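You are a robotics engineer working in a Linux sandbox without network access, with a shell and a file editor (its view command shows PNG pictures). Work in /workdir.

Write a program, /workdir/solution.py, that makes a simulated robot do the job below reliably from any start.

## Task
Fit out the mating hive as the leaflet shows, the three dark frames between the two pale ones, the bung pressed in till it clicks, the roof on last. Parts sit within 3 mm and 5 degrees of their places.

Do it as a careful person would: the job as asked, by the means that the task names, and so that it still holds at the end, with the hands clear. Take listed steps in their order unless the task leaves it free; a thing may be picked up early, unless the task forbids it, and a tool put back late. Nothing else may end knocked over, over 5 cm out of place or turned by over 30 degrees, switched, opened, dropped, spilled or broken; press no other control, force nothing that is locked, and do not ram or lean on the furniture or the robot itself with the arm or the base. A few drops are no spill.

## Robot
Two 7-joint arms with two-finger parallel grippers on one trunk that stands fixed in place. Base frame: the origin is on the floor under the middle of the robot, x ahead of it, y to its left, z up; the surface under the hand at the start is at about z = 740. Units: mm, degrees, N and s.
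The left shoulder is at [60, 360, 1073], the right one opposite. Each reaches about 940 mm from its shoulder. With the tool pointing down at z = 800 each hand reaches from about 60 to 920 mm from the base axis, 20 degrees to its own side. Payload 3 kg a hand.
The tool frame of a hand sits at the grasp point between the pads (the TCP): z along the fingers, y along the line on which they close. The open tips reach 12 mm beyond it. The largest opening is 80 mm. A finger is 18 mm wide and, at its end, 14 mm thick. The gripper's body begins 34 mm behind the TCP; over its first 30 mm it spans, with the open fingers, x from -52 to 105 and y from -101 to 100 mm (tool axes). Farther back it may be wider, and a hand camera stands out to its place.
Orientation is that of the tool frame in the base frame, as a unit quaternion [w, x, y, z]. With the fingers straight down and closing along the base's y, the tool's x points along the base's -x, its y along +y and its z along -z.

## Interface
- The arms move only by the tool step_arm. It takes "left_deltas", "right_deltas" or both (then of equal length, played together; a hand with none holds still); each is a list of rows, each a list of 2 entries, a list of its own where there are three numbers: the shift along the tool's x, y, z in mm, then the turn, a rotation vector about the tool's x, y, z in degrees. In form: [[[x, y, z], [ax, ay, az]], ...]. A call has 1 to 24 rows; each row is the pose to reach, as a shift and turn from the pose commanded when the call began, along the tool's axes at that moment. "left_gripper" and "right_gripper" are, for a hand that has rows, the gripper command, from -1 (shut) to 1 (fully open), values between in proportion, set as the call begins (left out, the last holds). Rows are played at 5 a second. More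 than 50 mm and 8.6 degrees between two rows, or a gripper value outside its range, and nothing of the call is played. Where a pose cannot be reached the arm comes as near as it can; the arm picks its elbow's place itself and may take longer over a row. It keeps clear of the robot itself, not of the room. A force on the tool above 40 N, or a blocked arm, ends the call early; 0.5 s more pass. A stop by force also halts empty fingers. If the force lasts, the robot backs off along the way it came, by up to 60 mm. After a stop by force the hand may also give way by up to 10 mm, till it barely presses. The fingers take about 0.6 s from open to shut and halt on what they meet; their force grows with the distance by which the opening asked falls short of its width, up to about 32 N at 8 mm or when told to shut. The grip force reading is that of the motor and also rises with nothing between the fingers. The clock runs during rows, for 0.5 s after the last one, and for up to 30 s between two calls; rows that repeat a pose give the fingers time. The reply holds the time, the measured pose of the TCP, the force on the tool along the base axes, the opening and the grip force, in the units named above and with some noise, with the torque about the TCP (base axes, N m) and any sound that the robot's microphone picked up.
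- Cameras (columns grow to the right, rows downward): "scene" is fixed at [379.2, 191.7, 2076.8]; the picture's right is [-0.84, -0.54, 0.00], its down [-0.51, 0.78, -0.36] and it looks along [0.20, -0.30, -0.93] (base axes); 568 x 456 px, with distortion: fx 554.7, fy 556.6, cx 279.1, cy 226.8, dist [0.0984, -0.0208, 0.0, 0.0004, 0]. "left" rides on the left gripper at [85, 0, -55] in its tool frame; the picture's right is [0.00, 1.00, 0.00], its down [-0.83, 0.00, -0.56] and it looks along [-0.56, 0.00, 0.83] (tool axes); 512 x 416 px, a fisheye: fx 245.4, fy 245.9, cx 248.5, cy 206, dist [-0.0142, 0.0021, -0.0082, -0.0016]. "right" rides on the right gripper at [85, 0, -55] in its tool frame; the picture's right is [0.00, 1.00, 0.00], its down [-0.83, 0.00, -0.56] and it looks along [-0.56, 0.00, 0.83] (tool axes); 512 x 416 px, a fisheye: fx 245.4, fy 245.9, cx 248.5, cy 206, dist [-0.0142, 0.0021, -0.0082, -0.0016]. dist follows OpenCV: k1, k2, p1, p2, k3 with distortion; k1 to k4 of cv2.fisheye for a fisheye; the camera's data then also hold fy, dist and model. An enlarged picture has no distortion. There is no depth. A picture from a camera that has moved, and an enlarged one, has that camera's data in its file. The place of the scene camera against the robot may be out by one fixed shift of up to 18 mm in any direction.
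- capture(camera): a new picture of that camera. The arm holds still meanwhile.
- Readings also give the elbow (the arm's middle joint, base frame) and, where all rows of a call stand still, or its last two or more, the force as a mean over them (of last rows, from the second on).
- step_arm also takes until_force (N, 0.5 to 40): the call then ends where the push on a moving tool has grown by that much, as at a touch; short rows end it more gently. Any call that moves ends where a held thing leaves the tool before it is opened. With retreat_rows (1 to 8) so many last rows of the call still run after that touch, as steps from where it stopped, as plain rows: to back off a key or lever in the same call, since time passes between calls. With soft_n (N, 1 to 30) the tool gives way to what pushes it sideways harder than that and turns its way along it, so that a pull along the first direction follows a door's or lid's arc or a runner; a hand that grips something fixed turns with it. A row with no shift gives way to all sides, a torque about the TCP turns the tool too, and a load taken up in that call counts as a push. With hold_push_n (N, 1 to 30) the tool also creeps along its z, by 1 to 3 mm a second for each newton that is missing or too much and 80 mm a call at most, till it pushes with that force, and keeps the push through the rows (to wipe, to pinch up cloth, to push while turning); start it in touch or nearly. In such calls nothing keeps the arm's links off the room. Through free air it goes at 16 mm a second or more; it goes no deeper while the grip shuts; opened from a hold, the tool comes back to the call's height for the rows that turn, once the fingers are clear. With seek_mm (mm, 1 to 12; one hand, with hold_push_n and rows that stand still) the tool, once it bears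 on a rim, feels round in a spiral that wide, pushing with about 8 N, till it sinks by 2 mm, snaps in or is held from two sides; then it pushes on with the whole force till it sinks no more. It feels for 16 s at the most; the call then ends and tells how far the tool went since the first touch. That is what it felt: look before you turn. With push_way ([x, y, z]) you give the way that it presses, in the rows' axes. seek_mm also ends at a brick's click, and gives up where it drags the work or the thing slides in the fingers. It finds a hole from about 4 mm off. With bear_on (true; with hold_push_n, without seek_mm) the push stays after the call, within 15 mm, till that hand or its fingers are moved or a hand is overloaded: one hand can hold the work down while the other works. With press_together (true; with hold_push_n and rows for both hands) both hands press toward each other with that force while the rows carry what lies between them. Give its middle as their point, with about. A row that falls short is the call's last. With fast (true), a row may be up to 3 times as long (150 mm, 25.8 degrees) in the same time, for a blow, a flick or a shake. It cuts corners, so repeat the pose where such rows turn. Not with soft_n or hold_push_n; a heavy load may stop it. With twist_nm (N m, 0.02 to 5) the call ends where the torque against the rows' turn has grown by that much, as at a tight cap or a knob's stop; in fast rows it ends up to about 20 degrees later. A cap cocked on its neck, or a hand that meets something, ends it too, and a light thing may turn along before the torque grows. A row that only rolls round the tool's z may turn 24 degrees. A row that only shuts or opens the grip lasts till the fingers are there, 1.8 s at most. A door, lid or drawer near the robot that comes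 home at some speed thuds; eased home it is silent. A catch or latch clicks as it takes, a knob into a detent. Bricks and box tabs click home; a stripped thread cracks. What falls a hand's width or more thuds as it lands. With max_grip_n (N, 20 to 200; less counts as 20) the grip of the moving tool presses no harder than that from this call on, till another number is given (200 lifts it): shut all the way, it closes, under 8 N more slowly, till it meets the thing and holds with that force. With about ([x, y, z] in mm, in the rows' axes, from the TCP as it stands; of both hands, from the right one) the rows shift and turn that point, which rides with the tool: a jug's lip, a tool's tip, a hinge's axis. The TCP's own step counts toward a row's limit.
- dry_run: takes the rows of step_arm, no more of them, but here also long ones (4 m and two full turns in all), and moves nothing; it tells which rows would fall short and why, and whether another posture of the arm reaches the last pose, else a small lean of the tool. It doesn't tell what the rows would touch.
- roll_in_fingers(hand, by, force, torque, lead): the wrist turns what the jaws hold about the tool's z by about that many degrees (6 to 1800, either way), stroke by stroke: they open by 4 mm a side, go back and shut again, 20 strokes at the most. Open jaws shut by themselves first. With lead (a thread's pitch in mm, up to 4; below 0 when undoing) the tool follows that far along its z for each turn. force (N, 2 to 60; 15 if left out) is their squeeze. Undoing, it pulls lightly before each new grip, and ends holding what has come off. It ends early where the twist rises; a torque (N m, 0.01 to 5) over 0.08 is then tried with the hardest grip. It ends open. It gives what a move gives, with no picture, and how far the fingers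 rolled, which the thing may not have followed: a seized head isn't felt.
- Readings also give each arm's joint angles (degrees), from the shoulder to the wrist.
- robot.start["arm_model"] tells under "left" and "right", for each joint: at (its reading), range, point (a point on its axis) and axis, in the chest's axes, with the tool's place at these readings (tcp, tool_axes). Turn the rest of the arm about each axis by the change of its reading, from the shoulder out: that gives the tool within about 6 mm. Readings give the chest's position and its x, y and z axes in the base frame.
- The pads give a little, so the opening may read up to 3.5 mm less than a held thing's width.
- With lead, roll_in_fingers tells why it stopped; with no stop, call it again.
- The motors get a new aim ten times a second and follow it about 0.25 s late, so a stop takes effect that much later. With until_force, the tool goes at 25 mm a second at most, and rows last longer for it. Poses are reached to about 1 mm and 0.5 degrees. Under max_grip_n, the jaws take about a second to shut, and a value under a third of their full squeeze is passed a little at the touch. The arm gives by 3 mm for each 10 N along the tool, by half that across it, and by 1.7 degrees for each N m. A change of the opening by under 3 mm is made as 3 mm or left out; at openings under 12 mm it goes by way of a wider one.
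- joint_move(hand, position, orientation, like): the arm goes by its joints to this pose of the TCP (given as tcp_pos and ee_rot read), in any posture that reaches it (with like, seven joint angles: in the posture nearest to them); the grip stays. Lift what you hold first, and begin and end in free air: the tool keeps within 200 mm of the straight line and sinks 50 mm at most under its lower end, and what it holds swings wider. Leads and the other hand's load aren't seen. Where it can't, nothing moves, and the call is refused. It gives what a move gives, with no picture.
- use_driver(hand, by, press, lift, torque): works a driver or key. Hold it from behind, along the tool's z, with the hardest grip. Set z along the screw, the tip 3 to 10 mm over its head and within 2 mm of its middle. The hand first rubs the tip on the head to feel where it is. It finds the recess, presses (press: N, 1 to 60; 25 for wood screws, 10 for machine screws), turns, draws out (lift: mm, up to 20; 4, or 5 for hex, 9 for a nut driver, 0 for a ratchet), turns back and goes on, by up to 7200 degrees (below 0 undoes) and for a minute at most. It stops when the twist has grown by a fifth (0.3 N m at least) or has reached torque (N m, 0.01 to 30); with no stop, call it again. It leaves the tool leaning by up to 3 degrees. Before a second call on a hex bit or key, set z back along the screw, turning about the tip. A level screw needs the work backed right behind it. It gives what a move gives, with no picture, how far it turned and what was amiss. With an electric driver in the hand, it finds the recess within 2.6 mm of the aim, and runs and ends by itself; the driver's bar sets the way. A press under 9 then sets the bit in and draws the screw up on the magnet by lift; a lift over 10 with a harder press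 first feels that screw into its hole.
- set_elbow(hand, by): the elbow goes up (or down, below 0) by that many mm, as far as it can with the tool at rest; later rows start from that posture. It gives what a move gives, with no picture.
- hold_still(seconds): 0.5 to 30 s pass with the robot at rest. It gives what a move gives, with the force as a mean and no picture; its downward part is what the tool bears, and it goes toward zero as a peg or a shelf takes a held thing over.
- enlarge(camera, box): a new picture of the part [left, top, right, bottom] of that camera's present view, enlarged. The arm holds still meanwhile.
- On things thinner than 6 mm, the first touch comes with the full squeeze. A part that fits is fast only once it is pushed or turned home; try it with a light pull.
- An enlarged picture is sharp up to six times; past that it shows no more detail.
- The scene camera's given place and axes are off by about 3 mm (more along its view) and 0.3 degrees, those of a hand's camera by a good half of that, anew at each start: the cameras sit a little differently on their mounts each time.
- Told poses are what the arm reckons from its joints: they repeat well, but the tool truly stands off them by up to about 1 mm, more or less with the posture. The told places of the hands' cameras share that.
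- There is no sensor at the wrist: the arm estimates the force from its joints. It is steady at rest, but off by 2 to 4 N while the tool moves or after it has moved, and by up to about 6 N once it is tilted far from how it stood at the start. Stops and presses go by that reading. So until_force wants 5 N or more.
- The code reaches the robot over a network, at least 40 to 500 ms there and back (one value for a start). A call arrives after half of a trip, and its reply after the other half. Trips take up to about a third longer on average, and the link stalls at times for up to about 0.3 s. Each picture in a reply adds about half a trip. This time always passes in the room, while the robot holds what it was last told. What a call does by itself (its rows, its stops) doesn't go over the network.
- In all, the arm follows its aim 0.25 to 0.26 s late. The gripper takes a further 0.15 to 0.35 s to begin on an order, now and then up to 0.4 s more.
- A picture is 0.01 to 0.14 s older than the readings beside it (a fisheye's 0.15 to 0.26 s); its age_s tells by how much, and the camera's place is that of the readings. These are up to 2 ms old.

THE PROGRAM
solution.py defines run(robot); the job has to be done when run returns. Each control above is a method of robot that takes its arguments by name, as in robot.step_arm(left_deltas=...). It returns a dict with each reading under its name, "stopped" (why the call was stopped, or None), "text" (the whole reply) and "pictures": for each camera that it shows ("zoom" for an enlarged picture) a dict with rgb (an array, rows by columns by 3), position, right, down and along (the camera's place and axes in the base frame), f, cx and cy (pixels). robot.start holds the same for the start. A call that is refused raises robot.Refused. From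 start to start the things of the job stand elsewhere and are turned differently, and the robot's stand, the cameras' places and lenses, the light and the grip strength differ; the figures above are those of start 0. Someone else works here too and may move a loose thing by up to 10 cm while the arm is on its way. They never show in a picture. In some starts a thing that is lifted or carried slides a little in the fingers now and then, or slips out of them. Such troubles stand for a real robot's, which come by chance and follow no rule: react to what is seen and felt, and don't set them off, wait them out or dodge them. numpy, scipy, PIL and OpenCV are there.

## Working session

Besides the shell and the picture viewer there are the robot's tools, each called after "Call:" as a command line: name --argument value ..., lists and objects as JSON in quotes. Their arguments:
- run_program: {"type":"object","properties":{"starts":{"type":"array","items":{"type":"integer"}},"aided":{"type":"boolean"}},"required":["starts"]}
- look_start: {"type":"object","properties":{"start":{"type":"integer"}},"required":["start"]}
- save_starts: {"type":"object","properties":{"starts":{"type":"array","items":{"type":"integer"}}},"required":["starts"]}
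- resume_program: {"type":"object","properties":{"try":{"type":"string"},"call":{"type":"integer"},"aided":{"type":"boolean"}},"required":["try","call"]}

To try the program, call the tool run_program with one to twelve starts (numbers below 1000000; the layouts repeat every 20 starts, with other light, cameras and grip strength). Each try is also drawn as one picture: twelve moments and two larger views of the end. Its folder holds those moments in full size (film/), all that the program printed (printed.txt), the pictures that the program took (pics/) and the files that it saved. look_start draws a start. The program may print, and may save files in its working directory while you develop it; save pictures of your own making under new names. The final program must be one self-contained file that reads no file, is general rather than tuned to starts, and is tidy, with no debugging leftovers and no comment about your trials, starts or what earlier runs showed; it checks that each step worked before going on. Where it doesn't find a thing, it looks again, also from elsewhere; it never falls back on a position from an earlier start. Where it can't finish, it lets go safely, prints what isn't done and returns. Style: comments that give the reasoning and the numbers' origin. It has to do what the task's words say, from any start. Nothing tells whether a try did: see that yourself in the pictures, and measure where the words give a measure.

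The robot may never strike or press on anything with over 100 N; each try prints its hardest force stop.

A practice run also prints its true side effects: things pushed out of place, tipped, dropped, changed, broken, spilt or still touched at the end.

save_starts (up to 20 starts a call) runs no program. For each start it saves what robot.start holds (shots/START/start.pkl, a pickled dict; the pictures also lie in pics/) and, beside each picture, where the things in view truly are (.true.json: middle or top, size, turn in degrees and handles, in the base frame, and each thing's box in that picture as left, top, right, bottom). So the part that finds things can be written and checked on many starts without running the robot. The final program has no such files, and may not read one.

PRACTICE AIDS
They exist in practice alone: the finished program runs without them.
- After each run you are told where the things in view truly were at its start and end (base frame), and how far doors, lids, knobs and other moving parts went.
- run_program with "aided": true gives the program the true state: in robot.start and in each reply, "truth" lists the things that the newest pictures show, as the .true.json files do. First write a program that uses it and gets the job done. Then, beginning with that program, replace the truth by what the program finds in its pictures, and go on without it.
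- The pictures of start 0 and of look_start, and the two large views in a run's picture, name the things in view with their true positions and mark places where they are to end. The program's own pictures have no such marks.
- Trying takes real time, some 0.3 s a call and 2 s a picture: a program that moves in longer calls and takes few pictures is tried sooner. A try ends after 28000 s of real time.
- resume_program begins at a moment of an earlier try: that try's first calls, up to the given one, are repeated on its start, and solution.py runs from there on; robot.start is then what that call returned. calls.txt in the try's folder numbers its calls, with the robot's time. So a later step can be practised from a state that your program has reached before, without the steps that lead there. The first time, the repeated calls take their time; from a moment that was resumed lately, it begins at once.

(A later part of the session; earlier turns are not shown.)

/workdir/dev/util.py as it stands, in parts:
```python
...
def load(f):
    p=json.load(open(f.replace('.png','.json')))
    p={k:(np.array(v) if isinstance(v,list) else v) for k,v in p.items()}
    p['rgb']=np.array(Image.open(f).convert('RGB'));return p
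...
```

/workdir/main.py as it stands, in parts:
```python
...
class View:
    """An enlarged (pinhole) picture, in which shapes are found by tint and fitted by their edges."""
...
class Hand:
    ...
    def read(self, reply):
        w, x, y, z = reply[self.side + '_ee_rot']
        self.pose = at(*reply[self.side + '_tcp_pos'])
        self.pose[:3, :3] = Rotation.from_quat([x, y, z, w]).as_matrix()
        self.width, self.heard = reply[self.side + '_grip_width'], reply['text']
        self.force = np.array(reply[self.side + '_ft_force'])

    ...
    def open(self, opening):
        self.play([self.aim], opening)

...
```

```bash
cd /workdir; cat src/c_vision.py src/d_hand.py
```

```text
# ---------------------------------------------------------------- seeing

def pick_up(image, uv):
    """Interpolated values of an image at a 2-d array of places; zero outside it."""
    return cv2.remap(image, np.asarray(uv, np.float32), None, cv2.INTER_LINEAR)


def around(pivot, six):
    """The motion(s) `six`, made about the pivot's origin and axes."""
    return pivot @ motion(six) @ inv(pivot)


def lattice(spans, counts):
    axes = [np.linspace(-s, s, n) if n > 1 else [0.0] for s, n in zip(spans, counts)]
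    return np.array(list(itertools.product(*axes)))


class View:
    """An enlarged (pinhole) picture, in which shapes are found by tint and fitted by their edges."""

    def __init__(self, picture, shift=0.0):
        self.eye = np.array(picture['position']) + shift
        self.axes = np.array([picture[k] for k in ('right', 'down', 'along')])
        self.f, self.centre = picture['f'], np.array([picture['cx'], picture['cy']])
        self.image = cv2.GaussianBlur(picture['rgb'].astype(np.float32), (0, 0), 0.7)
        self.size = np.array(self.image.shape[1::-1])
        # Edge direction as a doubled angle, saturating above a few grey levels a pixel, so
        # that faint and strong edges count alike and clutter of all directions cancels.
        gx, gy = (cv2.Sobel(self.image, -1, a, 1 - a, scale=1 / 8) for a in (1, 0))
        xx, yy, xy = (gx * gx).sum(2), (gy * gy).sum(2), (gx * gy).sum(2)
        self.grain = np.dstack([xx - yy, 2 * xy]) / (xx + yy + 40)[..., None]
        self.tints = {}

    def project(self, points):
        local = (points - self.eye) @ self.axes.T
        return self.f * local[..., :2] / np.maximum(local[..., 2:], 1.0) + self.centre

    def inside(self, uv, margin):
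        return ((uv > margin) & (uv < self.size - 1 - margin)).all(-1)

    def outline(self, shape, pose, blockers, count):
        """Up to `count` visible points of the shape's edges, evenly spread in the picture:
        their places on the shape, their normals in the picture and their spacing in pixels."""
        points = apply(pose, shape.points)
        uv = self.project(points)
        step = self.project(apply(pose, shape.points + shape.steps)) - uv
        length = np.linalg.norm(step, axis=1) * self.inside(uv, 5)
        spacing = max(2.5, length.sum() / count)
        i = np.flatnonzero(np.diff(np.cumsum(length) // spacing, prepend=0))
        if len(i):
            i = i[~hidden(self.eye, points[i], np.concatenate([pose @ grown(shape.boxes, -0.3), blockers]))]
        return shape.points[i], step[i, ::-1] * [1, -1] / length[i, None], spacing

    def search(self, shape, pose, pivot, spans, blockers):
        """The pose on a grid of motions (+-spans about the pivot) that best lies on edges."""
        points, normals, _ = self.outline(shape, pose, blockers, 400)
        if len(points) < 12:
            return pose
        direction = np.c_[normals[:, 0] ** 2 - normals[:, 1] ** 2, 2 * normals.prod(1)]
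        here = apply(pose, points)
        moved = self.project(apply(around(pivot, np.eye(6)), here)) - self.project(here)
        # How many pixels the edges move across themselves over each span decides its steps.
        pixels = np.asarray(spans) * np.percentile(np.abs((moved * normals).sum(2)), 85, axis=1)
        stride = 1.5
        while np.prod(2 * np.ceil(pixels / stride) + 1) > 4000:
            stride *= 1.15
        counts = 2 * np.ceil(pixels / stride).astype(int) + 1
        poses = around(pivot, lattice(spans, counts)) @ pose
        grain = cv2.GaussianBlur(self.grain, (0, 0), stride / 2.5)
        best = poses[np.einsum('pnk,nk->p', pick_up(grain, self.project(apply(poses, points))), direction).argmax()]
        if stride > 2.5:
            return self.search(shape, best, pivot, 3 * np.asarray(spans) / counts, blockers)
        return best

    def edges_near(self, uv, normals, reach):
        """For each point, the offset along its normal of a near, strong edge (nan if none)."""
        s = np.arange(-reach - 1, reach + 1.1, 0.5)
        line = uv[:, None] + normals[:, None] * s[:, None]
        tangent = normals[:, None, ::-1] * [1, -1]
        profile = sum(pick_up(self.image, line + k * tangent) for k in (-1.5, 0, 1.5)) / 3
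        slope = np.linalg.norm(profile[:, 2:] - profile[:, :-2], axis=2)
        a, b, c = slope[:, :-2], slope[:, 1:-1], slope[:, 2:]
        offset = s[2:-2] + 0.25 * (a - c) / np.minimum(a - 2 * b + c, -1e-6)
        merit = ((b >= a) & (b > c) & (b > 4)) * np.sqrt(b) * np.exp(-(s[2:-2] / reach) ** 2)
        rows, best = np.arange(len(uv)), merit.argmax(1)
        return np.where(merit[rows, best] > 0, offset[rows, best], np.nan)

    def refine(self, shape, pose, expected, pivot, sigmas, blockers):
        """Robust least squares on the edges, drawn to the expected pose by `sigmas` (about the
        pivot). Returns the pose, the share of edges found for the direction that has the
        fewest, and the length of edge found less that missed (pixels)."""
        weights = np.asarray(sigmas, float) ** -2
        for reach in (4, 3, 2, 2, 2):
            points, normals, spacing = self.outline(shape, pose, blockers, 900)
            if len(points) < 12:
                return pose, 0.0, 0.0
            here = apply(pose, points)
            uv = self.project(here)
            offset = self.edges_near(uv, normals, reach)
            seen, error = ~np.isnan(offset), np.nan_to_num(offset)
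            moved = self.project(apply(around(pivot, 0.01 * np.eye(6)), here)) - uv
            slopes = 100 * (moved * normals).sum(2).T
            off = six_of(inv(pivot) @ pose @ inv(expected) @ pivot)
            step = np.zeros(6)
            for _ in range(3):
                # An edge 100 pixels long is taken to be good to a quarter of a pixel.
                w = seen * spacing / 6 / (1 + ((error - slopes @ step) / (0.25 * reach)) ** 2)
                step = np.linalg.solve(slopes.T * w @ slopes + np.diag(weights), slopes.T * w @ error - weights * off)
            pose = around(pivot, step) @ pose
        good = seen & (np.abs(error - slopes @ step) < 1.2)
        across = (normals @ [[1, 0.7, 0, -0.7], [0, 0.7, 1, 0.7]]) ** 4
        support = ((good @ across + 0.5) / (across.sum(0) + 2)).min()
        return pose, support, spacing * (good.sum() - 0.7 * (~good).sum())

    def tinted(self, shape):
        """How much each pixel has of the shape's tint, from 0 to 1."""
        if shape not in self.tints:
            log = np.log(self.image + 5)
            green = log[..., 1]
            features = np.dstack([log[..., 0] - green, log[..., 2] - green, green - np.median(green)])
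            misfit = (((features - shape.tint[:3]) / shape.tint[3:]) ** 2).sum(2)
            self.tints[shape] = np.exp(-0.5 * misfit).astype(np.float32)
        return self.tints[shape]

    def tint_score(self, shape, poses):
        """The tint on the shape's face less that beside it, for each of a stack of poses."""
        face, border = (pick_up(self.tinted(shape), self.project(apply(poses, p))).mean(1)
                        for p in (shape.face, shape.border))
        return face - 0.6 * border

    def candidates(self, shape, rest, count):
        """Where the shape's tint suggests that it stands; `rest` is its pose but for place and yaw."""
        face, border = apply(rest, shape.face), apply(rest, shape.border)
        cell = 3.0
        xs, ys = np.arange(150, 1150, cell), np.arange(-900, 700, cell)  # the bench
        level = np.full((len(ys), len(xs)), face[:, 2].mean())
        flat = pick_up(self.tinted(shape), self.project(np.dstack([*np.meshgrid(xs, ys), level])))
        best, best_yaw = np.full(flat.shape, -1.0, np.float32), np.zeros(flat.shape)
        n = int(np.linalg.norm(border[:, :2], axis=1).max() / cell) + 2
        for yaw in np.arange(0, 360 / max(len(shape.turns), 2), max(3, 240 / shape.radius)):
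            kernel = np.zeros((2 * n + 1, 2 * n + 1), np.float32)
            for points, weight in ((face, 1.0), (border, -0.6)):
                i = np.rint(apply(at(yaw=yaw), points)[:, :2] / cell).astype(int) + n
                np.add.at(kernel, (i[:, 1], i[:, 0]), weight / len(points))
            score = cv2.filter2D(flat, -1, kernel, borderType=cv2.BORDER_CONSTANT)
            best_yaw[score > best] = yaw
            best = np.maximum(best, score)
        peaks = np.argwhere((best == cv2.dilate(best, np.ones((9, 9)))) & (best > max(0.08, 0.4 * best.max())))
        peaks = sorted(map(tuple, peaks), key=lambda p: -best[p])[:count]
        return [at(xs[column], ys[row], 0, best_yaw[row, column]) @ rest for row, column in peaks]

    def find(self, shape, rest, blockers, count=4):
        """Sightings of the shape anywhere on the bench, as (merit, pose)."""
        sightings = []
        span = 2 + shape.radius / 25  # how far off the tint alone may put it
        for pose in self.candidates(shape, rest, count):
            for turn in (0, 180) if shape is HIVE else (0,):
                guess = pose @ at(yaw=turn)
                pivot = at(*apply(guess, shape.corners).mean(0))
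                spans = (span, span, 0, 0, 0, 0 if shape is BUNG else 3)
                fitted, support, evidence = self.refine(shape, self.search(shape, guess, pivot, spans, blockers),
                                                        guess, pivot, (8, 8, 1, 0.3, 0.3, 8), blockers)
                tint = self.tint_score(shape, fitted[None])[0]
                if support > 0.35 and tint > 0.12 and evidence > 0:
                    sightings.append((tint * support * np.sqrt(evidence), fitted))
        return sightings


# ---------------------------------------------------------------- a hand

class Dropped(Trouble):
    """The held part has left the fingers."""


class Hand:
    """pose: the tool as measured. aim: the tool as last commanded, which rows refer to."""

    def __init__(self, robot, side):
        start = robot.start
        self.robot, self.side, self.sign = robot, side, 1 if side == 'left' else -1
        self.held, self.grasp = None, None
        self.read(start)
        self.aim = self.pose
        self.shoulder = np.array(start['chest position']) + start['arm_model'][side]['point'][1]
        self.lens = start['pictures'][side]
        camera = at(*self.lens['position'])
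        camera[:3, :3] = np.transpose([self.lens[k] for k in ('right', 'down', 'along')])
        self.mount = inv(self.pose) @ camera
        self.camera_shift = np.zeros(3)  # true place less told place, in the tool's frame

    def read(self, reply):
        w, x, y, z = reply[self.side + '_ee_rot']
        self.pose = at(*reply[self.side + '_tcp_pos'])
        self.pose[:3, :3] = Rotation.from_quat([x, y, z, w]).as_matrix()
        self.width, self.heard = reply[self.side + '_grip_width'], reply['text']
        self.force = np.array(reply[self.side + '_ft_force'])

    def bearing(self, pose):
        x, y = pose[:2, 3] - self.shoulder[:2]
        return np.degrees(np.arctan2(y, x)) - 45 * self.sign

    def twist(self, pose):
        """About how far the last joint stands from the middle of its range (+-164 degrees)."""
        return (np.degrees(np.arctan2(-pose[0, 1], pose[1, 1])) - self.bearing(pose) + 180) % 360 - 180

    def span(self, pose):
        """Shoulder to wrist. By the arm's model the wrist lies 207 mm behind the tool and 88 mm
        to the shoulder's side, and the span can be 212 to 719 mm."""
        way = pose[:3, 3] - 207 * pose[:3, 2] - self.shoulder
        axial = way @ pose[:3, 2]
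        return np.hypot(axial, np.linalg.norm(way - axial * pose[:3, 2]) - 88)

    def slack(self, pose):
        """Millimetres of reach to spare, with a margin to the stretched and the folded arm."""
        span = self.span(pose)
        return min(705 - span, span - 260, 5 * (150 - abs(self.twist(pose))))

    def nearer(self, pose, by):
        """The pose drawn level toward the shoulder, though no nearer to it than 450 mm."""
        way = self.shoulder[:2] - pose[:2, 3]
        distance = np.linalg.norm(way)
        return at(*(way / distance * np.clip(min(by, distance - 450), 0, None))) @ pose

    def reachable(self, pose):
        return self.nearer(pose, self.span(pose) - 708)

    def between(self, a, b, step):
        """Rows from a to b that turn the way that keeps the last joint in its range."""
        ha, hb = (self.twist(p) + self.bearing(p) for p in (a, b))
        tilt_a, tilt_b = (inv(at(*p[:3, 3], h)) @ p for p, h in ((a, ha), (b, hb)))
        tilt, shift = six_of(inv(tilt_a) @ tilt_b), b[:3, 3] - a[:3, 3]
        turn = abs(hb - ha) + np.linalg.norm(tilt)
        n = int(max(np.linalg.norm(shift) / step, turn / min(8, step / 3))) + 1
        return [at(*(a[:3, 3] + t * shift), ha + t * (hb - ha)) @ tilt_a @ motion(t * tilt)
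                for t in np.arange(1, n + 1) / n]

    def play(self, poses, opening=None, **options):
        """Runs the rows; True if something stopped them."""
        if opening is not None:
            options[self.side + '_gripper'] = opening / 40 - 1
        for i in range(0, len(poses), 20):
            rows = [six_of(inv(self.aim) @ p).reshape(2, 3).tolist() for p in poses[i:i + 20]]
            reply = self.robot.step_arm(**{self.side + '_deltas': rows}, **options)
            self.read(reply)
            self.aim = self.pose if reply['stopped'] else poses[i:i + 20][-1]
            if self.held and self.width < 0.5 * self.grasp.hold.width:
                part = self.let_go()
                raise Dropped(f'the {part.shape.name} slipped out of the fingers', part)
            if reply['stopped']:
                return True
        return False

    def move(self, *goals, step=35.0, opening=None, **options):
        """Goes through the goals and rests there; anything in the way is a Trouble."""
        poses = [self.reachable(p) for a, b in zip([self.aim, *goals], goals) for p in self.between(a, b, step)]
        if self.play(poses + poses[-1:], opening, **options):
            raise Trouble(f'the {self.side} hand met something')

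    def open(self, opening):
        self.play([self.aim], opening)

    def let_go(self):
        part, self.held = self.held, None
        part.attach(None)
        return part

    def ease(self, goal, heights, guard):
        """Comes down over the goal by way of the given heights. The joints' friction leaves the
        tool some tenths of a millimetre off its aim, so each step makes up for what the last
        one lacked. Returns the aim that will put the tool on the goal."""
        aim = goal
        for height in heights:
            self.move(at(z=height) @ aim, step=4, until_force=guard)
            aim = aim @ motion(0.8 * np.clip(six_of(inv(self.pose) @ at(z=height) @ goal), -1, 1))
        return aim

    def look(self, points=None, window=(-1.05, -1.0, 1.05, 0.8)):
        """A picture of as much of the points as lies in the window (tangents of the angles off
        the camera's axis); the default is all that the lens takes in beside the hand's body."""
        low, high = np.reshape(window, (2, 2))
        if points is not None:
            local = apply(inv(self.pose @ self.mount), points)
            xy = local[:, :2] / np.maximum(local[:, 2:], 1.0)
            low, high = np.clip([xy.min(0) - 0.07, xy.max(0) + 0.07], low, high)
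        # The enlargement is the square round the box, so a flat box names its middle row.
        half = max(0.25, (high - low).max() / 2)
        ends = (low + high) / 2 + [[-half, 0], [half, 0]]
        r = np.linalg.norm(ends, axis=1, keepdims=True)
        (left, a), (right, b) = [self.lens['cx'], self.lens['cy']] + self.lens['f'] * ends * np.arctan(r) / r
        area = [int(left), int((a + b) / 2) - 2, int(right), int((a + b) / 2) + 2]
        picture = self.robot.enlarge(camera=self.side, box=area)['pictures']['zoom']
        return View(picture, self.pose[:3, :3] @ self.camera_shift)

    def calibrate(self):
        """The camera sits a few millimetres off its told place; the open fingers show how."""
        view = self.look(window=(-0.72, -0.4, 0.72, 0.8))
        clear = self.pose @ FINGERS.boxes
        found = view.search(FINGERS, self.pose, self.pose, (5, 5, 5, 0, 0, 0), clear)
        found, support, _ = view.refine(FINGERS, found, self.pose, self.pose, (5, 5, 5, 0.01, 0.01, 0.01), clear)
        if support > 0.5:
            self.camera_shift -= (inv(self.pose) @ found)[:3, 3]
        return view
```

```bash
cd /workdir; cat src/e_job.py; cat dev/debug.py dev/build.sh
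```

```text
# ---------------------------------------------------------------- the job

class Part:
    """A thing and where it is believed to be; it rides with its anchor (a hand or a part)."""

    def __init__(self, shape, pose):
        self.shape, self.anchor, self.local = shape, None, pose

    @property
    def pose(self):
        return self.anchor.pose @ self.local if self.anchor else self.local

    @pose.setter
    def pose(self, pose):
        self.local = inv(self.anchor.pose) @ pose if self.anchor else pose

    def attach(self, anchor):
        pose, self.anchor = self.pose, anchor
        self.pose = pose

    def corners(self):
        return apply(self.pose, self.shape.corners)


class Place:
    """Where a part is to go: a pose in its anchor's frame, or on the bench if there is none."""

    def __init__(self, anchor, local):
        self.anchor, self.local = anchor, local

    @property
    def pose(self):
        return self.anchor.pose @ self.local if self.anchor else self.local

    def moved(self, by):
        return Place(self.anchor, self.local @ by)


class Grip:
    """One way to take a hold. Leaning about the line of closing adds reach and leaves the part
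    upright. Rolling about the rib adds a little more; the part swings square as it is lifted."""

    def __init__(self, hand, hold, turn, lean, slide, depth, roll):
        self.hand, self.hold = hand, hold
        angle = np.radians(lean)
        rise = 12 * np.cos(angle) + 9 * abs(np.sin(angle)) - depth  # depth is that of the tip's lower corner
        centre = hold.pose @ at(x=slide, z=rise, yaw=turn)
        self.tool = centre @ pitch(180 - lean)  # in the part's frame, once it is held
        self.approach = centre @ motion([0, 0, 0, roll, 0, 0]) @ pitch(180 - lean) if roll else self.tool
        self.cost = (hold.cost + 0.3 * abs(lean) + 0.01 * lean ** 2 + 0.5 * abs(slide)
                     + 0.3 * (hold.depth - depth) ** 2 + (20 + 2 * abs(roll) if roll else 0))


def offset(shape, pose, place):
    """How far a pose is from a place: at the part's middle (mm), and in angle (degrees)."""
    middle = at(z=shape.height / 2)
    distance, angle = min((apart(pose @ middle, place @ at(yaw=t) @ middle) for t in shape.turns), key=lambda d: d[1])
    if shape is BUNG:
        angle = np.degrees(np.arccos(min(1.0, pose[:3, 2] @ place[:3, 2])))
    return distance, angle


DOWN = pitch(180)
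BENCH = box((150, 1150), 900, (TABLE - 50, TABLE))
# What to look for, how many, and how high over the bench it rests (the holder's floor is 10 up).
KIT = [(HIVE, 1, 0), (BOARD, 1, 0), (ROOF, 1, 0), (FEEDER, 1, 0), (EXCLUDER, 1, 10), (BUNG, 1, 0),
       (DARK, 3, 10), (PALE, 2, 10)]
# Places (left, right) from which the hand cameras see the bench between them.
VANTAGES = [((525, 110), (525, -400)), ((400, -30), (400, -540)), ((600, 330), (600, -190))]
GUARD = 8.0  # N: over the 2 to 4 N by which the force reads wrong while the tool moves


class Job:
    def __init__(self, robot):
        self.robot = robot
        self.hands = [Hand(robot, 'left'), Hand(robot, 'right')]
        self.parts, self.known_grips = [], {}

    def every(self, shape):
        return [p for p in self.parts if p.shape is shape]

    def bulk(self, *but):
        return np.concatenate([[BENCH]] + [p.pose @ p.shape.boxes for p in self.parts if p not in but])

    def blockers(self, hand, part):
        fingers = hand.pose @ grown(hand_boxes(hand.width)[4:], 0.5)
        return np.concatenate([fingers, grown(self.bulk(part)[1:], 0.3)])

    # ------------------------------------------------------------ finding things

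    def survey(self):
        """Looks over the bench, from other places too, until the whole kit is known."""
        for vantage in VANTAGES:
            order = sorted(zip(self.hands, vantage), key=lambda hv: hv[0].sign * (hv[0].pose[1, 3] - hv[1][1]))
            for hand, (x, y) in order:  # the hand that goes outward goes first
                self.travel(hand, at(x, y, TABLE + 500) @ DOWN, opening=80)
            low = [hand.calibrate() for hand in self.hands]
            views = [hand.look(window=(-0.85, -1.0, 0.85, 0.45)) for hand in self.hands]
            self.find_leaflet(low)
            for shape, count, rest in KIT:
                if len(self.every(shape)) < count:
                    self.adopt(shape, count, [s for view, hand in zip(views, self.hands) for s in
                                              view.find(shape, at(z=TABLE + rest), self.blockers(hand, None), count + 3)])
            missing = [shape.name for shape, count, _ in KIT if len(self.every(shape)) < count]
            if not missing:
                return
        raise Trouble('not found: ' + ', '.join(missing))

    def adopt(self, shape, count, sightings):
        """Takes the best sightings that don't stand inside something already known."""
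        for _, pose in sorted(sightings, key=lambda s: -s[0]):
            others = self.bulk(*self.every(LEAFLET))
            if len(self.every(shape)) < count and gap(pose @ shape.boxes, others) > -5:
                self.parts.append(Part(shape, pose))

    def find_leaflet(self, views):
        """The leaflet stands at the back and faces the robot; its tint places it well enough."""
        if not self.every(LEAFLET):
            pose = at(900, -100, TABLE, -90)
            for spans, counts in (((500, 200, 40), (51, 21, 9)), ((20, 20, 8), (11, 11, 9))):
                poses = pose @ np.array([at(x, y, 0, yaw) for x, y, yaw in lattice(spans, counts)])
                score = sum(view.tint_score(LEAFLET, poses) for view in views)
                pose = poses[score.argmax()]
            if score.max() > 0.15:
                self.parts.append(Part(LEAFLET, pose))

    def fit(self, view, hand, part, spans, sigmas, least=0.45):
        """Corrects a part's pose from a picture; False if it isn't about where it was."""
        shape, blockers = part.shape, self.blockers(hand, part)
        pivot = hand.pose if part is hand.held else part.pose @ at(z=shape.height)
        pose = view.search(shape, part.pose, pivot, spans, blockers) if any(spans) else part.pose
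        pose, support, _ = view.refine(shape, pose, part.pose, pivot, sigmas, blockers)
        if support >= least:
            part.pose = pose
        return support >= least

    def locate(self, hand, part, view=None):
        """Measures a standing part afresh; True if it has been moved since it was last seen."""
        view = view or hand.look(part.corners())
        turn = 0 if part.shape is BUNG else 2
        if self.fit(view, hand, part, (5, 5, 0, 0, 0, turn), (4, 4, 1, 0.4, 0.4, 3)):
            return False
        rest = at(z=part.pose[2, 3])
        for rise in (0, 100, 100):
            if rise:
                self.travel(hand, hand.nearer(at(z=rise) @ hand.aim, 50))
            sightings = hand.look().find(part.shape, rest, self.blockers(hand, part), 6)
            others = self.bulk(part, hand.held, *self.every(LEAFLET), *[p for p in self.parts if p.anchor is part])
            sightings = [(merit, pose) for merit, pose in sightings if gap(pose @ part.shape.boxes, others) > -5
                         and np.linalg.norm(pose[:3, 3] - part.pose[:3, 3]) < 160]
            if sightings:
                part.pose = max(sightings, key=lambda s: s[0])[1]
                return True
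        raise Trouble(f'lost sight of the {part.shape.name}')

    def measure_held(self, view, hand):
        """A held part can shift and turn between the pads, but hardly out of their plane."""
        for spans in ((3, 0, 3, 0, 2, 0), (12, 0, 12, 0, 12, 0)):
            if self.fit(view, hand, hand.held, spans, (4, 0.5, 4, 1, 4, 0.7)):
                return
        raise Trouble(f"can't see how the {hand.held.shape.name} is held")

    # ------------------------------------------------------------ getting about

    def top(self, *but):
        """A height that clears everything but the leaflet."""
        return max([TABLE + RIM] + [p.corners()[:, 2].max() for p in self.parts
                                    if p not in but and p.shape is not LEAFLET]) + 22

    def travel(self, hand, goal, opening=None):
        """Up, across and down; across bends toward the shoulder as far as the leaflet needs."""
        boxes = hand_boxes(max(hand.width, opening or 0))
        if hand.held:
            boxes = np.concatenate([boxes, hand.held.local @ hand.held.shape.boxes])
        level, obstacles = self.top(hand.held), self.bulk(hand.held)

        def raised(pose):
            return at(z=max(0.0, level - apply(pose @ boxes, CORNERS)[..., 2].min())) @ pose

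        def merit(stops):
            poses = [p for a, b in zip(stops, stops[1:]) for p in hand.between(a, b, 35)]
            return min(min(gap(p @ boxes, obstacles) - 15, 0) for p in poses)

        up, over = hand.reachable(raised(hand.aim)), hand.reachable(raised(goal))
        ways = [[up, over]] + [[up, hand.nearer(up, by), hand.nearer(over, by), over] for by in (70, 160)]
        way = max(ways, key=lambda stops: round(merit(stops)))
        if up[2, 3] > hand.aim[2, 3] + 1:
            hand.move(raised(hand.aim), step=25)
        hand.move(*way[1:], goal, opening=opening)
        if apart(hand.pose, hand.aim)[0] > 12:
            raise Trouble(f'the {hand.side} hand fell short')

    def park(self, hand):
        """Back and to its own side, where the other arm never comes."""
        goal = at(300, 450 if hand.sign > 0 else -620, TABLE + 460) @ DOWN
        if apart(hand.aim, goal)[0] > 20:
            self.travel(hand, goal)

    def other(self, hand):
        return self.hands[hand is self.hands[0]]

    # ------------------------------------------------------------ choosing a grip

    def grips(self, hold):
        """All grips on a hold, for both hands."""
        if hold not in self.known_grips:
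            self.known_grips[hold] = [Grip(hand, hold, *choice) for hand in self.hands for choice in itertools.product(
                (0, 180), range(-45, 46, 5), {0, hold.slide, -hold.slide},
                np.arange(hold.depth, min(hold.depth - 1, 7), -3), hold.rolls)]
        return self.known_grips[hold]

    def cost_at(self, hand, opening, tool, part, pose):
        """What speaks against having the tool so on the part where it stands at that pose."""
        tool = pose @ tool
        slack = hand.slack(tool)
        if slack < 0:
            return np.inf
        lifted = hand.slack(at(z=TABLE + RIM + 22 - min(pose[2, 3], TABLE + RIM)) @ tool)
        # What stands free on the bench may be drawn in a little on its way up.
        if lifted < (-20 if pose[2, 3] < TABLE + 5 else 0):
            return np.inf
        boxes = tool @ hand_boxes(opening)
        body = grown(boxes[:6], 2.5)
        room = min(gap(np.concatenate([body, boxes[6:]]), self.bulk(part)), gap(body, pose @ part.shape.boxes))
        if room < 0.3:
            return np.inf
        return (0.4 * max(0.0, 40 - min(slack, lifted)) + max(0.0, -lifted) + 2 * max(0.0, 1.5 - room)
                + 0.02 * abs(hand.twist(tool) - 45 * hand.sign))

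    def take_cost(self, grip, part, pose):
        return self.cost_at(grip.hand, grip.hold.opening, grip.approach, part, pose)

    def put_cost(self, grip, part, place):
        """Of the ways round in which the part fits the place, the best, as (cost, place)."""
        turned = [place.moved(at(yaw=t)) for t in part.shape.turns]
        return min(((self.cost_at(grip.hand, grip.hold.release, grip.tool, part, p.pose)
                     + 0.02 * apart(part.pose, p.pose)[1], p) for p in turned), key=lambda c: c[0])

    def plan(self, part, place, holds=None, start=None):
        """The best (cost, grip) that serves both where the part is and at the place."""
        best = (np.inf, None)
        for grip in sorted((g for hold in holds or part.shape.holds for g in self.grips(hold)), key=lambda g: g.cost):
            if grip.cost >= best[0]:
                break
            cost = grip.cost + self.take_cost(grip, part, part.pose if start is None else start)
            if cost < best[0]:
                best = min(best, (cost + self.put_cost(grip, part, place)[0], grip), key=lambda c: c[0])
        return best

    def stopover(self, part, place):
        """A free spot on the bench where the part can be set down and taken with another grip."""
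        for x, y, yaw in itertools.product((500, 440, 380), (0, -100, 100, -200, 200, -300, 300), (0, 90)):
            spot = Place(None, at(x, y, TABLE, yaw))
            if gap(spot.pose @ part.shape.boxes, self.bulk(part)[1:]) > 70 and self.plan(part, place, start=spot.pose)[0] < 30:
                if self.plan(part, spot)[1]:
                    return spot
        raise Trouble(f"can't reach to carry the {part.shape.name}")

    # ------------------------------------------------------------ taking and setting down

    def take(self, part, grip):
        """Looks from afar and from close by, then pinches. False if the part had been moved."""
        hand, hold = grip.hand, grip.hold
        self.park(self.other(hand))
        self.travel(hand, at(z=100) @ part.pose @ grip.approach, opening=hold.opening)
        if self.locate(hand, part):
            return False
        hand.move(at(z=hold.depth + 22) @ part.pose @ grip.approach, step=20)
        if self.locate(hand, part):
            return False
        aim = hand.ease(part.pose @ grip.approach, (hold.depth + 8, hold.depth + 3), GUARD)
        hand.move(aim, step=2.5, until_force=GUARD)
        hand.open(0)
        if not hold.width - 4 < hand.width < hold.width + 2:
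            hand.open(hold.opening)
            raise Trouble(f'missed the {part.shape.name}')
        hand.held, hand.grasp = part, grip
        part.anchor, part.local = hand, inv(grip.tool)
        hand.move(at(z=22) @ hand.aim, step=5)
        return True

    def align(self, hand, place, first):
        """One picture gives the held part and its place, so the camera's own errors cancel."""
        part, anchor = hand.held, place.anchor
        view = hand.look(np.concatenate([part.corners(), apply(place.pose, part.shape.corners)]) if not first
                         or not anchor else np.concatenate([part.corners(), anchor.corners()]))
        self.measure_held(view, hand)
        if not anchor:
            return False
        if not first and self.fit(view, hand, anchor, (0,) * 6, (1, 1, 1, 0.2, 0.2, 0.3), least=0.24):
            return False
        return self.locate(hand, anchor, view)

    def set_down(self, hand, place, low=False):
        part = hand.held
        shape = part.shape
        mouth = shape.mouth if place.anchor else 0.0

        def tool(height):
            return at(z=height) @ place.pose @ inv(part.local)

        for _ in range(4):
            cost, place = self.put_cost(hand.grasp, part, place)
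            if low:
                hand.move(tool(mouth + 5), step=6, until_force=GUARD)
            else:
                self.travel(hand, tool(self.top(part) - place.pose[2, 3]))
            if not self.align(hand, place, True):
                break
        hand.move(tool(mouth + 5), step=4, until_force=GUARD)
        if self.align(hand, place, False):
            raise Trouble('the hive has been moved')
        aim = hand.ease(tool(0), (mouth + 4, mouth + 2.7, mouth + 1.5), GUARD)
        hand.move(at(z=max(mouth - 12, 1)) @ aim, step=1, until_force=GUARD)
        if mouth > 17:
            hand.move(at(z=4) @ aim, step=4, until_force=GUARD)
        if shape is BUNG:
            hand.play(hand.between(hand.aim, at(z=-10) @ aim, 1), until_force=30)
        else:
            hand.play(hand.between(hand.aim, at(z=-0.5) @ aim, 1), until_force=GUARD)
        hand.let_go()
        part.attach(place.anchor)
        hand.open(hand.grasp.hold.release)
        hand.move(at(z=20) @ hand.aim, step=7)
        hand.move(at(z=50) @ hand.aim)

    def sits(self, hand, part, place):
        view = hand.look(np.concatenate([part.corners(), place.anchor.corners()]))
        self.locate(hand, place.anchor, view)
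        part.pose = min((place.pose @ at(yaw=t) for t in part.shape.turns), key=lambda p: apart(p, part.pose)[1])
        seen = self.fit(view, hand, part, (2, 2, 8, 0, 0, 0), (3, 3, 5, 3, 1, 2))
        distance, angle = offset(part.shape, part.pose, place.pose)
        return seen and distance < 2.3 and angle < 3

    def carry(self, part, place, holds=None, low=False):
        for _ in range(5):
            grip = self.plan(part, place, holds)[1]
            if grip is None:
                self.carry(part, self.stopover(part, place))
            elif self.take(part, grip):
                self.set_down(grip.hand, place, low)
                return grip.hand
        raise Trouble(f"can't get hold of the {part.shape.name}")

    def install(self, part, place):
        hand = self.carry(part, place)
        if not self.sits(hand, part, place):
            print('NOT SEATED', part.shape.name)

    def work(self):
        self.survey()
        hive, = self.every(HIVE)
        self.install(self.every(EXCLUDER)[0], Place(hive, at(SLOT, 0, FLOOR)))
        self.install(self.every(FEEDER)[0], Place(hive, at(90.9, 0, FLOOR)))
        notches = [Place(hive, at(x, 0, 32)) for x in NOTCHES]
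        for part, end in zip(self.every(PALE), (0, 4)):
            via = min((1, 2, 3), key=lambda k: self.plan(part, notches[k])[0] + abs(k - end))
            self.install(part, notches[via])
            hand = self.carry(part, notches[end].moved(at(z=FINGERTIP_GAP)), [FINGERTIP_HOLD], low=True)
            if not self.sits(hand, part, notches[end]):
                print('NOT SEATED', part.shape.name)
        darks = self.every(DARK)
        costs = [[self.plan(part, notch)[0] for notch in notches[1:4]] for part in darks]
        for k, i in enumerate(min(itertools.permutations(range(3)), key=lambda o: sum(min(costs[i][k], 999) for k, i in enumerate(o)))):
            self.install(darks[i], notches[k + 1])
        board, = self.every(BOARD)
        self.install(board, Place(hive, at(z=LEDGE)))
        self.install(self.every(BUNG)[0], Place(board, at(z=1)))
        self.install(self.every(ROOF)[0], Place(hive, at(z=130)))


def run(robot):
    Job(robot).work()


# ======================= practice-only logging =======================
import time as _time, traceback as _tb, pickle as _pk
np.set_printoptions(precision=2, suppress=True, linewidth=220)
_L = open('log.txt', 'w'); _S = {'n': 0, 'calls': 0, 'view': None, 'truth': None, 'job': None}
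def _log(*a):
    print('[%3d]' % _S['calls'], *a, file=_L, flush=True)
_print = print
def _flush():
    v = _S['view']
    if v is not None and getattr(v, 'marks', None) is not None:
        im = v.raw.copy()
        for uv, o in v.marks:
            for u, e in zip(uv, o):
                cv2.circle(im, (int(round(u[0])), int(round(u[1]))), 0, (0, 255, 0) if abs(e) < .6 else (255, 255, 0) if abs(e) < 1.2 else (255, 0, 255), -1)
        cv2.imwrite('v%03d.jpg' % v.n, im[..., ::-1], [cv2.IMWRITE_JPEG_QUALITY, 92])
_vi = View.__init__
def _vinit(self, picture, shift=0.0):
    _flush(); _vi(self, picture, shift); self.raw = np.ascontiguousarray(picture['rgb']); self.marks = []; self.n = _S['calls']; _S['view'] = self; self.shift = shift
View.__init__ = _vinit
_rf = View.refine
def _refine(self, shape, pose, expected, pivot, sigmas, blockers):
    r = _rf(self, shape, pose, expected, pivot, sigmas, blockers); self.last = (shape, pose, expected, pivot, sigmas, blockers, r)
    return r
View.refine = _refine
_FITS = []
_fit = Job.fit
def _jfit(self, view, hand, part, spans, sigmas, *a, **k):
    ok = _fit(self, view, hand, part, spans, sigmas, *a, **k)
    shape, pose, expected, pivot, sg, bl, r = view.last
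    pts, n, _ = view.outline(shape, r[0], bl, 900)
    if len(pts):
        uv = view.project(apply(r[0], pts)); view.marks.append((uv, view.edges_near(uv, n, 2)))
    _FITS.append(dict(n=view.n, shift=view.shift, name=shape.name, expected=expected, pivot=pivot, spans=spans, sigmas=sg, blockers=bl, result=r, held=part is hand.held))
    rel = 'rel ' + str(six_of(part.local)) if isinstance(part.anchor, Part) else ('at ' + str(six_of(part.pose)) if part.anchor is None else 'hand')
    _log('  fit', shape.name[:6], 'OK ' if ok else 'BAD', 'sup %.2f ev %d' % r[1:3], 'd', six_of(inv(pivot) @ r[0] @ inv(expected) @ pivot), rel)
    return ok
Job.fit = _jfit
_cal = Hand.calibrate
def _calib(self):
    v = _cal(self); _log('calib', self.side, self.camera_shift, 'sup %.2f' % v.last[6][1]); return v
Hand.calibrate = _calib
_play = Hand.play
def _hplay(self, poses, opening=None, **o):
    try:
        return _play(self, poses, opening, **o)
    finally:
        e = six_of(inv(self.pose) @ poses[-1])
        _log('    ', self.side[0], 'n%d' % len(poses), 'p', np.round(self.pose[:3, 3], 1), 'err', e, 'F', np.round(self.force), 'w', self.width, _S.get('note', ''))
Hand.play = _hplay
def _wrap(name):
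    f = getattr(Job, name)
    def g(self, *a, **k):
        d = []
        for x in a:
            if isinstance(x, Part): d.append(x.shape.name)
            if isinstance(x, Hand): d.append(x.side)
            if isinstance(x, Grip): d.append('%s lean %.0f cost %.0f %s' % (x.hand.side, -np.degrees(np.arcsin(x.tool[2, 0])), x.cost, x.tool[:3, 3].round(1)))
            if isinstance(x, Place): d.append(str(x.local[:3, 3].round(1)))
        _log(name.upper(), *d)
        try:
            r = f(self, *a, **k)
        except Trouble as t:
            _log('TROUBLE in', name, t.args[0]); raise
        if name in ('sits',): _log('SITS ->', r)
        if name == 'survey':
            for p in self.parts: _log('   ', p.shape.name, six_of(p.pose)[[0, 1, 2, 5]])
        return r
    setattr(Job, name, g)
for _n in ('survey', 'take', 'set_down', 'sits', 'stopover', 'recover', 'install', 'rescue'):
    if hasattr(Job, _n): _wrap(_n)
class _Robot:
    def __init__(self, r): self._r = r; self.start = r.start; self.Refused = r.Refused
    def __getattr__(self, name):
        f = getattr(self._r, name)
        def g(**k):
            r = f(**k); _S['calls'] += 1
            t = r.get('text', ''); note = ''
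            if r.get('stopped'): note += ' STOP: ' + str(r['stopped'])[:110]
            for key in ('out of reach', 'click', 'thud', 'crack', 'short'):
                if key in t: note += ' <%s>' % key
            _S['note'] = note
            if 'truth' in r and name == 'enlarge': _S['truth'] = r['truth']
            if 'click' in note or 'thud' in note: _log('TEXT', t[-200:].replace('\n', ' '))
            return r
        return g
_run = run
def run(robot):
    t0 = _time.process_time()
    try:
        _run(_Robot(robot))
    except Exception:
        _log(_tb.format_exc()); _print(_tb.format_exc()[-500:])
    finally:
        _flush(); _pk.dump(_FITS, open('fits.pkl', 'wb')); _log('cpu', _time.process_time() - t0)
#!/bin/bash
cd /workdir; cat src/[a-y]_*.py > main.py
if [ "$1" = debug ]; then cat main.py dev/debug.py > solution.py; fi
if [ "$1" = final ]; then cp main.py solution.py; fi
```

```bash
cd /workdir; ls runs; cat runs/011_start1/log.txt; ls runs/011_start1 runs/011_start1/pics; cat dev/rp.py dev/vis.py dev/p1.py
```

```text
002_start1
003_start16
004_start13
005_start12
006_start1
007_start13
008_start20
008_start21
008_start22
008_start23
008_start24
008_start25
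008_start26
008_start27
008_start28
008_start29
009_start30
009_start31
009_start32
009_start33
009_start34
009_start35
009_start36
009_start37
009_start38
009_start39
010_start20
010_start21
010_start22
011_start1
[  0] SURVEY
[  1]      r n7 p [ 524.7 -400.  1239.9] err [-0.3  0.  -0.1  0.  -0.   0. ] F [-1. -0. -0.] w 79.9 
[  2]      l n7 p [ 524.8  110.4 1240.1] err [-0.2  -0.4   0.1  -0.11 -0.    0.  ] F [-2. -1. -1.] w 79.9 
[  3] calib left [-3.59 -0.47  3.22] sup 0.76
[  4] calib right [-2.61  0.48  1.71] sup 0.75
[  6]     leaflet [ 912. -128.  740.  -90.]
[  6]     hive body [ 566.68 -193.48  739.    -99.99]
[  6]     crown board [ 425.27 -515.93  740.82   73.4 ]
[  6]     roof [ 713.   -557.4   739.89   79.16]
[  6]     feeder [ 738.63 -118.22  739.72   34.2 ]
[  6]     queen excluder [663.59  31.42 750.01  89.39]
[  6]     bung [411.75  52.88 740.04  -0.21]
[  6]     dark frame [664.98 241.5  749.99  89.1 ]
[  6]     dark frame [663.97 157.96 750.04  90.32]
[  6]     dark frame [663.81  73.51 750.08  89.1 ]
[  6]     pale frame [664.27 199.91 749.99  89.55]
[  6]     pale frame [663.65 115.3  750.12  89.97]
[  6] INSTALL queen excluder [60.5  0.  20. ]
[  6] TAKE queen excluder right lean 0 cost 0 [  0.   0. 116.]
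[  7]      l n14 p [ 299.5  449.9 1200.6] err [-0.5   0.1   0.6  -0.11 -0.    0.  ] F [-1. -0.  0.] w 79.9 
[  8]      r n18 p [663.6  32.2 966. ] err [-0.01 -0.52 -0.01 -0.1   0.12 -0.2 ] F [-1. -1.  0.] w 18.4 
[  9]   fit queen  OK  sup 0.58 ev 934 d [-0.11  0.44  0.81 -0.01 -0.08  0.27] at [663.18  31.5  750.82  -0.04   0.03  89.67]
[ 10]      r n5 p [663.6  31.8 905.7] err [ 0.44 -0.22 -0.12 -0.3  -0.01 -0.01] F [-2. -1. -0.] w 18.4 
[ 11]   fit queen  OK  sup 0.63 ev 927 d [0.16 0.46 0.38 0.28 0.05 0.01] at [662.13  31.57 751.2    0.14   0.28  89.68]
[ 12]      r n5 p [663.   32.4 892.6] err [ 0.32 -0.65  0.41 -0.14  0.27 -0.02] F [-1. -0. -0.] w 18.4 
[ 13]      r n3 p [662.1  31.  887.1] err [-0.31  0.22  0.23  0.2  -0.09  0.07] F [ 0. -1.  1.] w 18.4 
[ 14]      r n9 p [663.1  32.1 866.3] err [ 0.23 -0.29 -0.64 -0.12 -0.21  0.03] F [-1. -1.  1.] w 18.4 
[ 15]      r n1 p [663.1  32.1 866.5] err [ 0.23 -0.29 -0.44 -0.12 -0.21  0.03] F [-1. -1.  1.] w 4.4 
[ 16]      r n6 p [662.9  31.6 888.9] err [ 0.03  0.22 -0.05 -0.12 -0.21  0.03] F [ 0. -0. -1.] w 4.4 
[ 16] SET_DOWN right [60.5  0.  20. ]
[ 17]      r n7 p [ 662.7   31.8 1028. ] err [-0.17  0.02 -0.27 -0.   -0.1   0.03] F [-1. -2. -1.] w 4.4 
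[ 18]      r n11 p [ 556.7 -253.1 1028.1] err [ 0.07 -0.06  0.1   0.09 -0.05  0.23] F [-1. -1. -0.] w 4.4 
[ 19]   fit queen  BAD sup 0.31 ev 604 d [ 0.32 -0.48  0.51 -0.05 -0.38  0.  ] hand
[ 19]   fit queen  OK  sup 0.50 ev 622 d [ 0.35 -0.48  0.68 -0.04 -0.57  0.01] hand
[ 19]   fit hive b OK  sup 0.90 ev 4069 d [-0.13  0.87  0.09  0.01 -0.03 -0.  ] at [ 567.58 -193.58  739.08   -0.15    0.13  -99.99]
[ 20]      r n8 p [ 558.  -253.  1003.5] err [ 0.11  0.23 -0.28  0.    0.06  0.23] F [-2. -1.  2.] w 4.4 
[ 21]   fit queen  OK  sup 0.71 ev 693 d [ 0.04  0.29 -0.85  0.06  0.85 -0.  ] hand
[ 21]   fit hive b OK  sup 0.95 ev 3293 d [-0.24 -0.15  0.09  0.02 -0.02 -0.01] at [ 567.52 -193.37  739.18   -0.15    0.11 -100.01]
[ 22]      r n2 p [ 557.9 -253.1 1002.2] err [ 0.14  0.29  0.16  0.12 -0.36  0.24] F [-0. -1.  0.] w 4.4 
[ 23]      r n2 p [ 557.9 -252.7 1000.9] err [ 0.19  0.13  0.29 -0.08 -0.05 -0.13] F [-1. -1. -1.] w 4.4 
[ 24]      r n2 p [ 557.8 -253.1  999.1] err [ 0.22  0.46 -0.18 -0.22  0.14 -0.39] F [-1. -1. -1.] w 4.4 
[ 25]      r n15 p [ 558.  -252.7  998.5] err [ 0.48  0.25 12.37 -0.01  0.42 -0.2 ] F [-0. -1.  2.] w 4.4  STOP: stopped in row 7 (right hand): the force on the tool changed by as much as was asked; the commanded pose now l
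[ 25] TROUBLE in set_down the right hand met something
[ 25] TROUBLE in install the right hand met something
[ 25] Traceback (most recent call last):
  File "solution.py", line 1025, in run
    _run(_Robot(robot))
    ~~~~^^^^^^^^^^^^^^^
  File "solution.py", line 933, in run
    Job(robot).work()
    ~~~~~~~~~~~~~~~^^
  File "solution.py", line 913, in work
    self.install(self.every(EXCLUDER)[0], Place(hive, at(SLOT, 0, FLOOR)))
    ~~~~~~~~~~~~^^^^^^^^^^^^^^^^^^^^^^^^^^^^^^^^^^^^^^^^^^^^^^^^^^^^^^^^^^
  File "solution.py", line 996, in g
    r = f(self, *a, **k)
  File "solution.py", line 906, in install
    hand = self.carry(part, place)
  File "solution.py", line 901, in carry
    self.set_down(grip.hand, place, low)
    ~~~~~~~~~~~~~^^^^^^^^^^^^^^^^^^^^^^^
  File "solution.py", line 996, in g
    r = f(self, *a, **k)
  File "solution.py", line 874, in set_down
    hand.move(at(z=max(mouth - 12, 1)) @ aim, step=1, until_force=GUARD)
    ~~~~~~~~~^^^^^^^^^^^^^^^^^^^^^^^^^^^^^^^^^^^^^^^^^^^^^^^^^^^^^^^^^^^
  File "solution.py", line 513, in move
    raise Trouble(f'the {self.side} hand met something')
<run_path>.Trouble: the right hand met something

[ 25] cpu 11.54765158
runs/011_start1:
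calls.txt
film
film.png
fits.pkl
log.txt
pics
printed.txt
solution.py
v003.jpg
v004.jpg
v005.jpg
v006.jpg
v009.jpg
v011.jpg
v019.jpg
v021.jpg

runs/011_start1/pics:
000_left.json
000_left.png
000_right.json
000_right.png
000_scene.json
000_scene.png
003_zoom.json
003_zoom.png
004_zoom.json
004_zoom.png
006_zoom.json
006_zoom.png
007_zoom.json
007_zoom.png
011_zoom.json
011_zoom.png
014_zoom.json
014_zoom.png
024_zoom.json
024_zoom.png
027_zoom.json
027_zoom.png
from vis import *
import pickle
def fits(run): return pickle.load(open(f'/workdir/runs/{run}/fits.pkl','rb'))
def view(run,F): return View(load(f"/workdir/runs/{run}/pics/{F['n']:03d}_zoom.png"),F['shift'])
BY={s.name:s for s in (HIVE,PALE,DARK,EXCLUDER,FEEDER,BOARD,ROOF,BUNG)}
def crop(v,items,c,r,k,raw=None):
    src=np.clip(v.image,0,255).astype(np.uint8) if raw is None else raw
    M=np.array([[k,0,-(c[0]-r)*k],[0,k,-(c[1]-r)*k]],float);im=cv2.warpAffine(src,M,(2*r*k,2*r*k),flags=cv2.INTER_CUBIC)
    for (shape,pose,bl),col in zip(items,[(255,255,0),(0,255,0),(255,255,255)]):
        pts,n,_=v.outline(shape,pose,bl,9000)
        for u in v.project(apply(pose,pts)): cv2.circle(im,tuple(int(round(x)) for x in M@np.r_[u,1]),1,col,-1)
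    return im
if __name__=='__main__':
    run=sys.argv[1];rows=[]
    for n in map(int,sys.argv[2:]):
        Fs=list({F['name']:F for F in fits(run) if F['n']==n}.values());v=view(run,Fs[0]);it=[(BY[F['name']],F['result'][0],F['blockers']) for F in Fs]
        sh,p=it[0][:2];cs=apply(p,np.array([(0,s*60,z) for s in(-1,1) for z in (0,sh.height)]));cs=cs[np.argsort(v.project(cs)[:,1])]
        rows.append(np.hstack([crop(v,it,v.project(c),30,8) for c in cs[[0,1,3]]]))
    save('/workdir/pics/m.png',np.vstack(rows))
import sys,glob;sys.path.insert(0,'/workdir/dev');sys.path.insert(0,'/workdir')
from util import load,truth,save
from main import *
np.set_printoptions(precision=2,suppress=True,linewidth=200)
NONE=np.array([box(1,1,1)])
def draw(v,items,k=2):
    im=cv2.resize(np.clip(v.image,0,255).astype(np.uint8),None,fx=k,fy=k,interpolation=cv2.INTER_CUBIC)
    for shape,pose,bl in items:
        pts,n,_=v.outline(shape,pose,bl,900)
        if len(pts)==0: continue
        uv=v.project(apply(pose,pts));o=v.edges_near(uv,n,2)
        for u,e in zip(uv,o): cv2.circle(im,(int(round(u[0]*k+(k-1)/2)),int(round(u[1]*k+(k-1)/2))),1,(0,255,0) if abs(e)<.6 else (255,255,0) if abs(e)<1.2 else (255,0,255),-1)
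    return im
def tpose(t):
    n=t['name'];p=at(*t['centre'][:2],t['foot_top_z'][0],t['yaw'])
    return p@at(0,12,0) if n=='mating hive' else p
SH={'mating hive':HIVE,'foundation frame':PALE,'comb frame':DARK,'queen excluder':EXCLUDER,'candy feeder':FEEDER,'crown board':BOARD,'hive roof':ROOF,'feed bung':BUNG,'leaflet':LEAFLET}
def pinhole(p,f=400,cy=250):
    K=np.array([[p['f'],0,p['cx']],[0,p['fy'],p['cy']],[0,0,1]]);P=np.array([[f,0,256],[0,f,cy],[0,0,1.]])
    a,b=cv2.fisheye.initUndistortRectifyMap(K,np.array(p['dist'],float),np.eye(3),P,(512,512),cv2.CV_32FC1)
    return dict(p,rgb=cv2.remap(p['rgb'],a,b,cv2.INTER_CUBIC),f=f,cx=256,cy=cy)
from vis import *
import pickle,time
class Rb: pass
def mk(s):
    r=Rb();r.start=pickle.load(open(f'/workdir/shots/{s}/start.pkl','rb'));j=Job(r)
    for t in truth(s):
        if t['name'] in SH and t['name']!='leaflet': j.parts.append(Part(SH[t['name']],tpose(t)))
    return j
def desc(j,part,place,pl):
    c,g=pl
    if g is None: return ' --NONE--'
    lean=np.degrees(np.arcsin(g.tool[2,0]))
    return '%s%3.0f/%2.0f'%(g.hand.side[0],-lean,c)
if __name__=='__main__':
  for s in range(20):
    j=mk(s);hive,=j.every(HIVE);line='%2d'%s;t0=time.time()
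    def do(part,place,holds=None):
        global line
        pl=j.plan(part,place,holds)
        if pl[1] is None and part.shape is FEEDER:
            so=j.stopover(part,place);line+=' RELAY(%d,%d)'%tuple(so.pose[:2,3]);do(part,so);pl=j.plan(part,place)
        line+=' |%s %s'%(part.shape.name[0],desc(j,part,place,pl));part.pose=place.pose
    do(j.every(EXCLUDER)[0],Place(hive,at(SLOT,0,FLOOR)));do(j.every(FEEDER)[0],Place(hive,at(90.9,0,FLOOR)))
    N=[Place(hive,at(x,0,32)) for x in NOTCHES]
    for part,end in zip(j.every(PALE),(0,4)):
        via=min((1,2,3),key=lambda k:j.plan(part,N[k])[0]+abs(k-end));do(part,N[via]);do(part,N[end].moved(at(z=8)),[FINGERTIP_HOLD]);part.pose=N[end].pose
    D=j.every(DARK);C=[[min(999,j.plan(p,n)[0]) for n in N[1:4]] for p in D]
    for k,i in enumerate(min(itertools.permutations(range(3)),key=lambda o:sum(C[i][k] for k,i in enumerate(o)))): do(D[i],N[k+1])
    b,=j.every(BOARD);do(b,Place(hive,at(z=LEDGE)));do(j.every(BUNG)[0],Place(b,at(z=1)));do(j.every(ROOF)[0],Place(hive,at(z=130)))
    print(line,'%.0fs'%(time.time()-t0),flush=True)
```

```bash
cd /workdir/dev; python - <<'E'
import re
s=open('rp.py').read()
s=s.replace('''def view(run,F): return View(load(f"/workdir/runs/{run}/pics/{F['n']:03d}_zoom.png"),F['shift'])''','''def zoomfile(run,n):
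    vs=sorted(int(f[-7:-4]) for f in glob.glob(f'/workdir/runs/{run}/v???.jpg'));zs=sorted(glob.glob(f'/workdir/runs/{run}/pics/*_zoom.png'))
    return zs[vs.index(n)]
def view(run,F): return View(load(zoomfile(run,F['n'])),F['shift'])''')
open('rp.py','w').write(s)
E
python rp.py 011_start1 19 21
```

```text
(no output)
```

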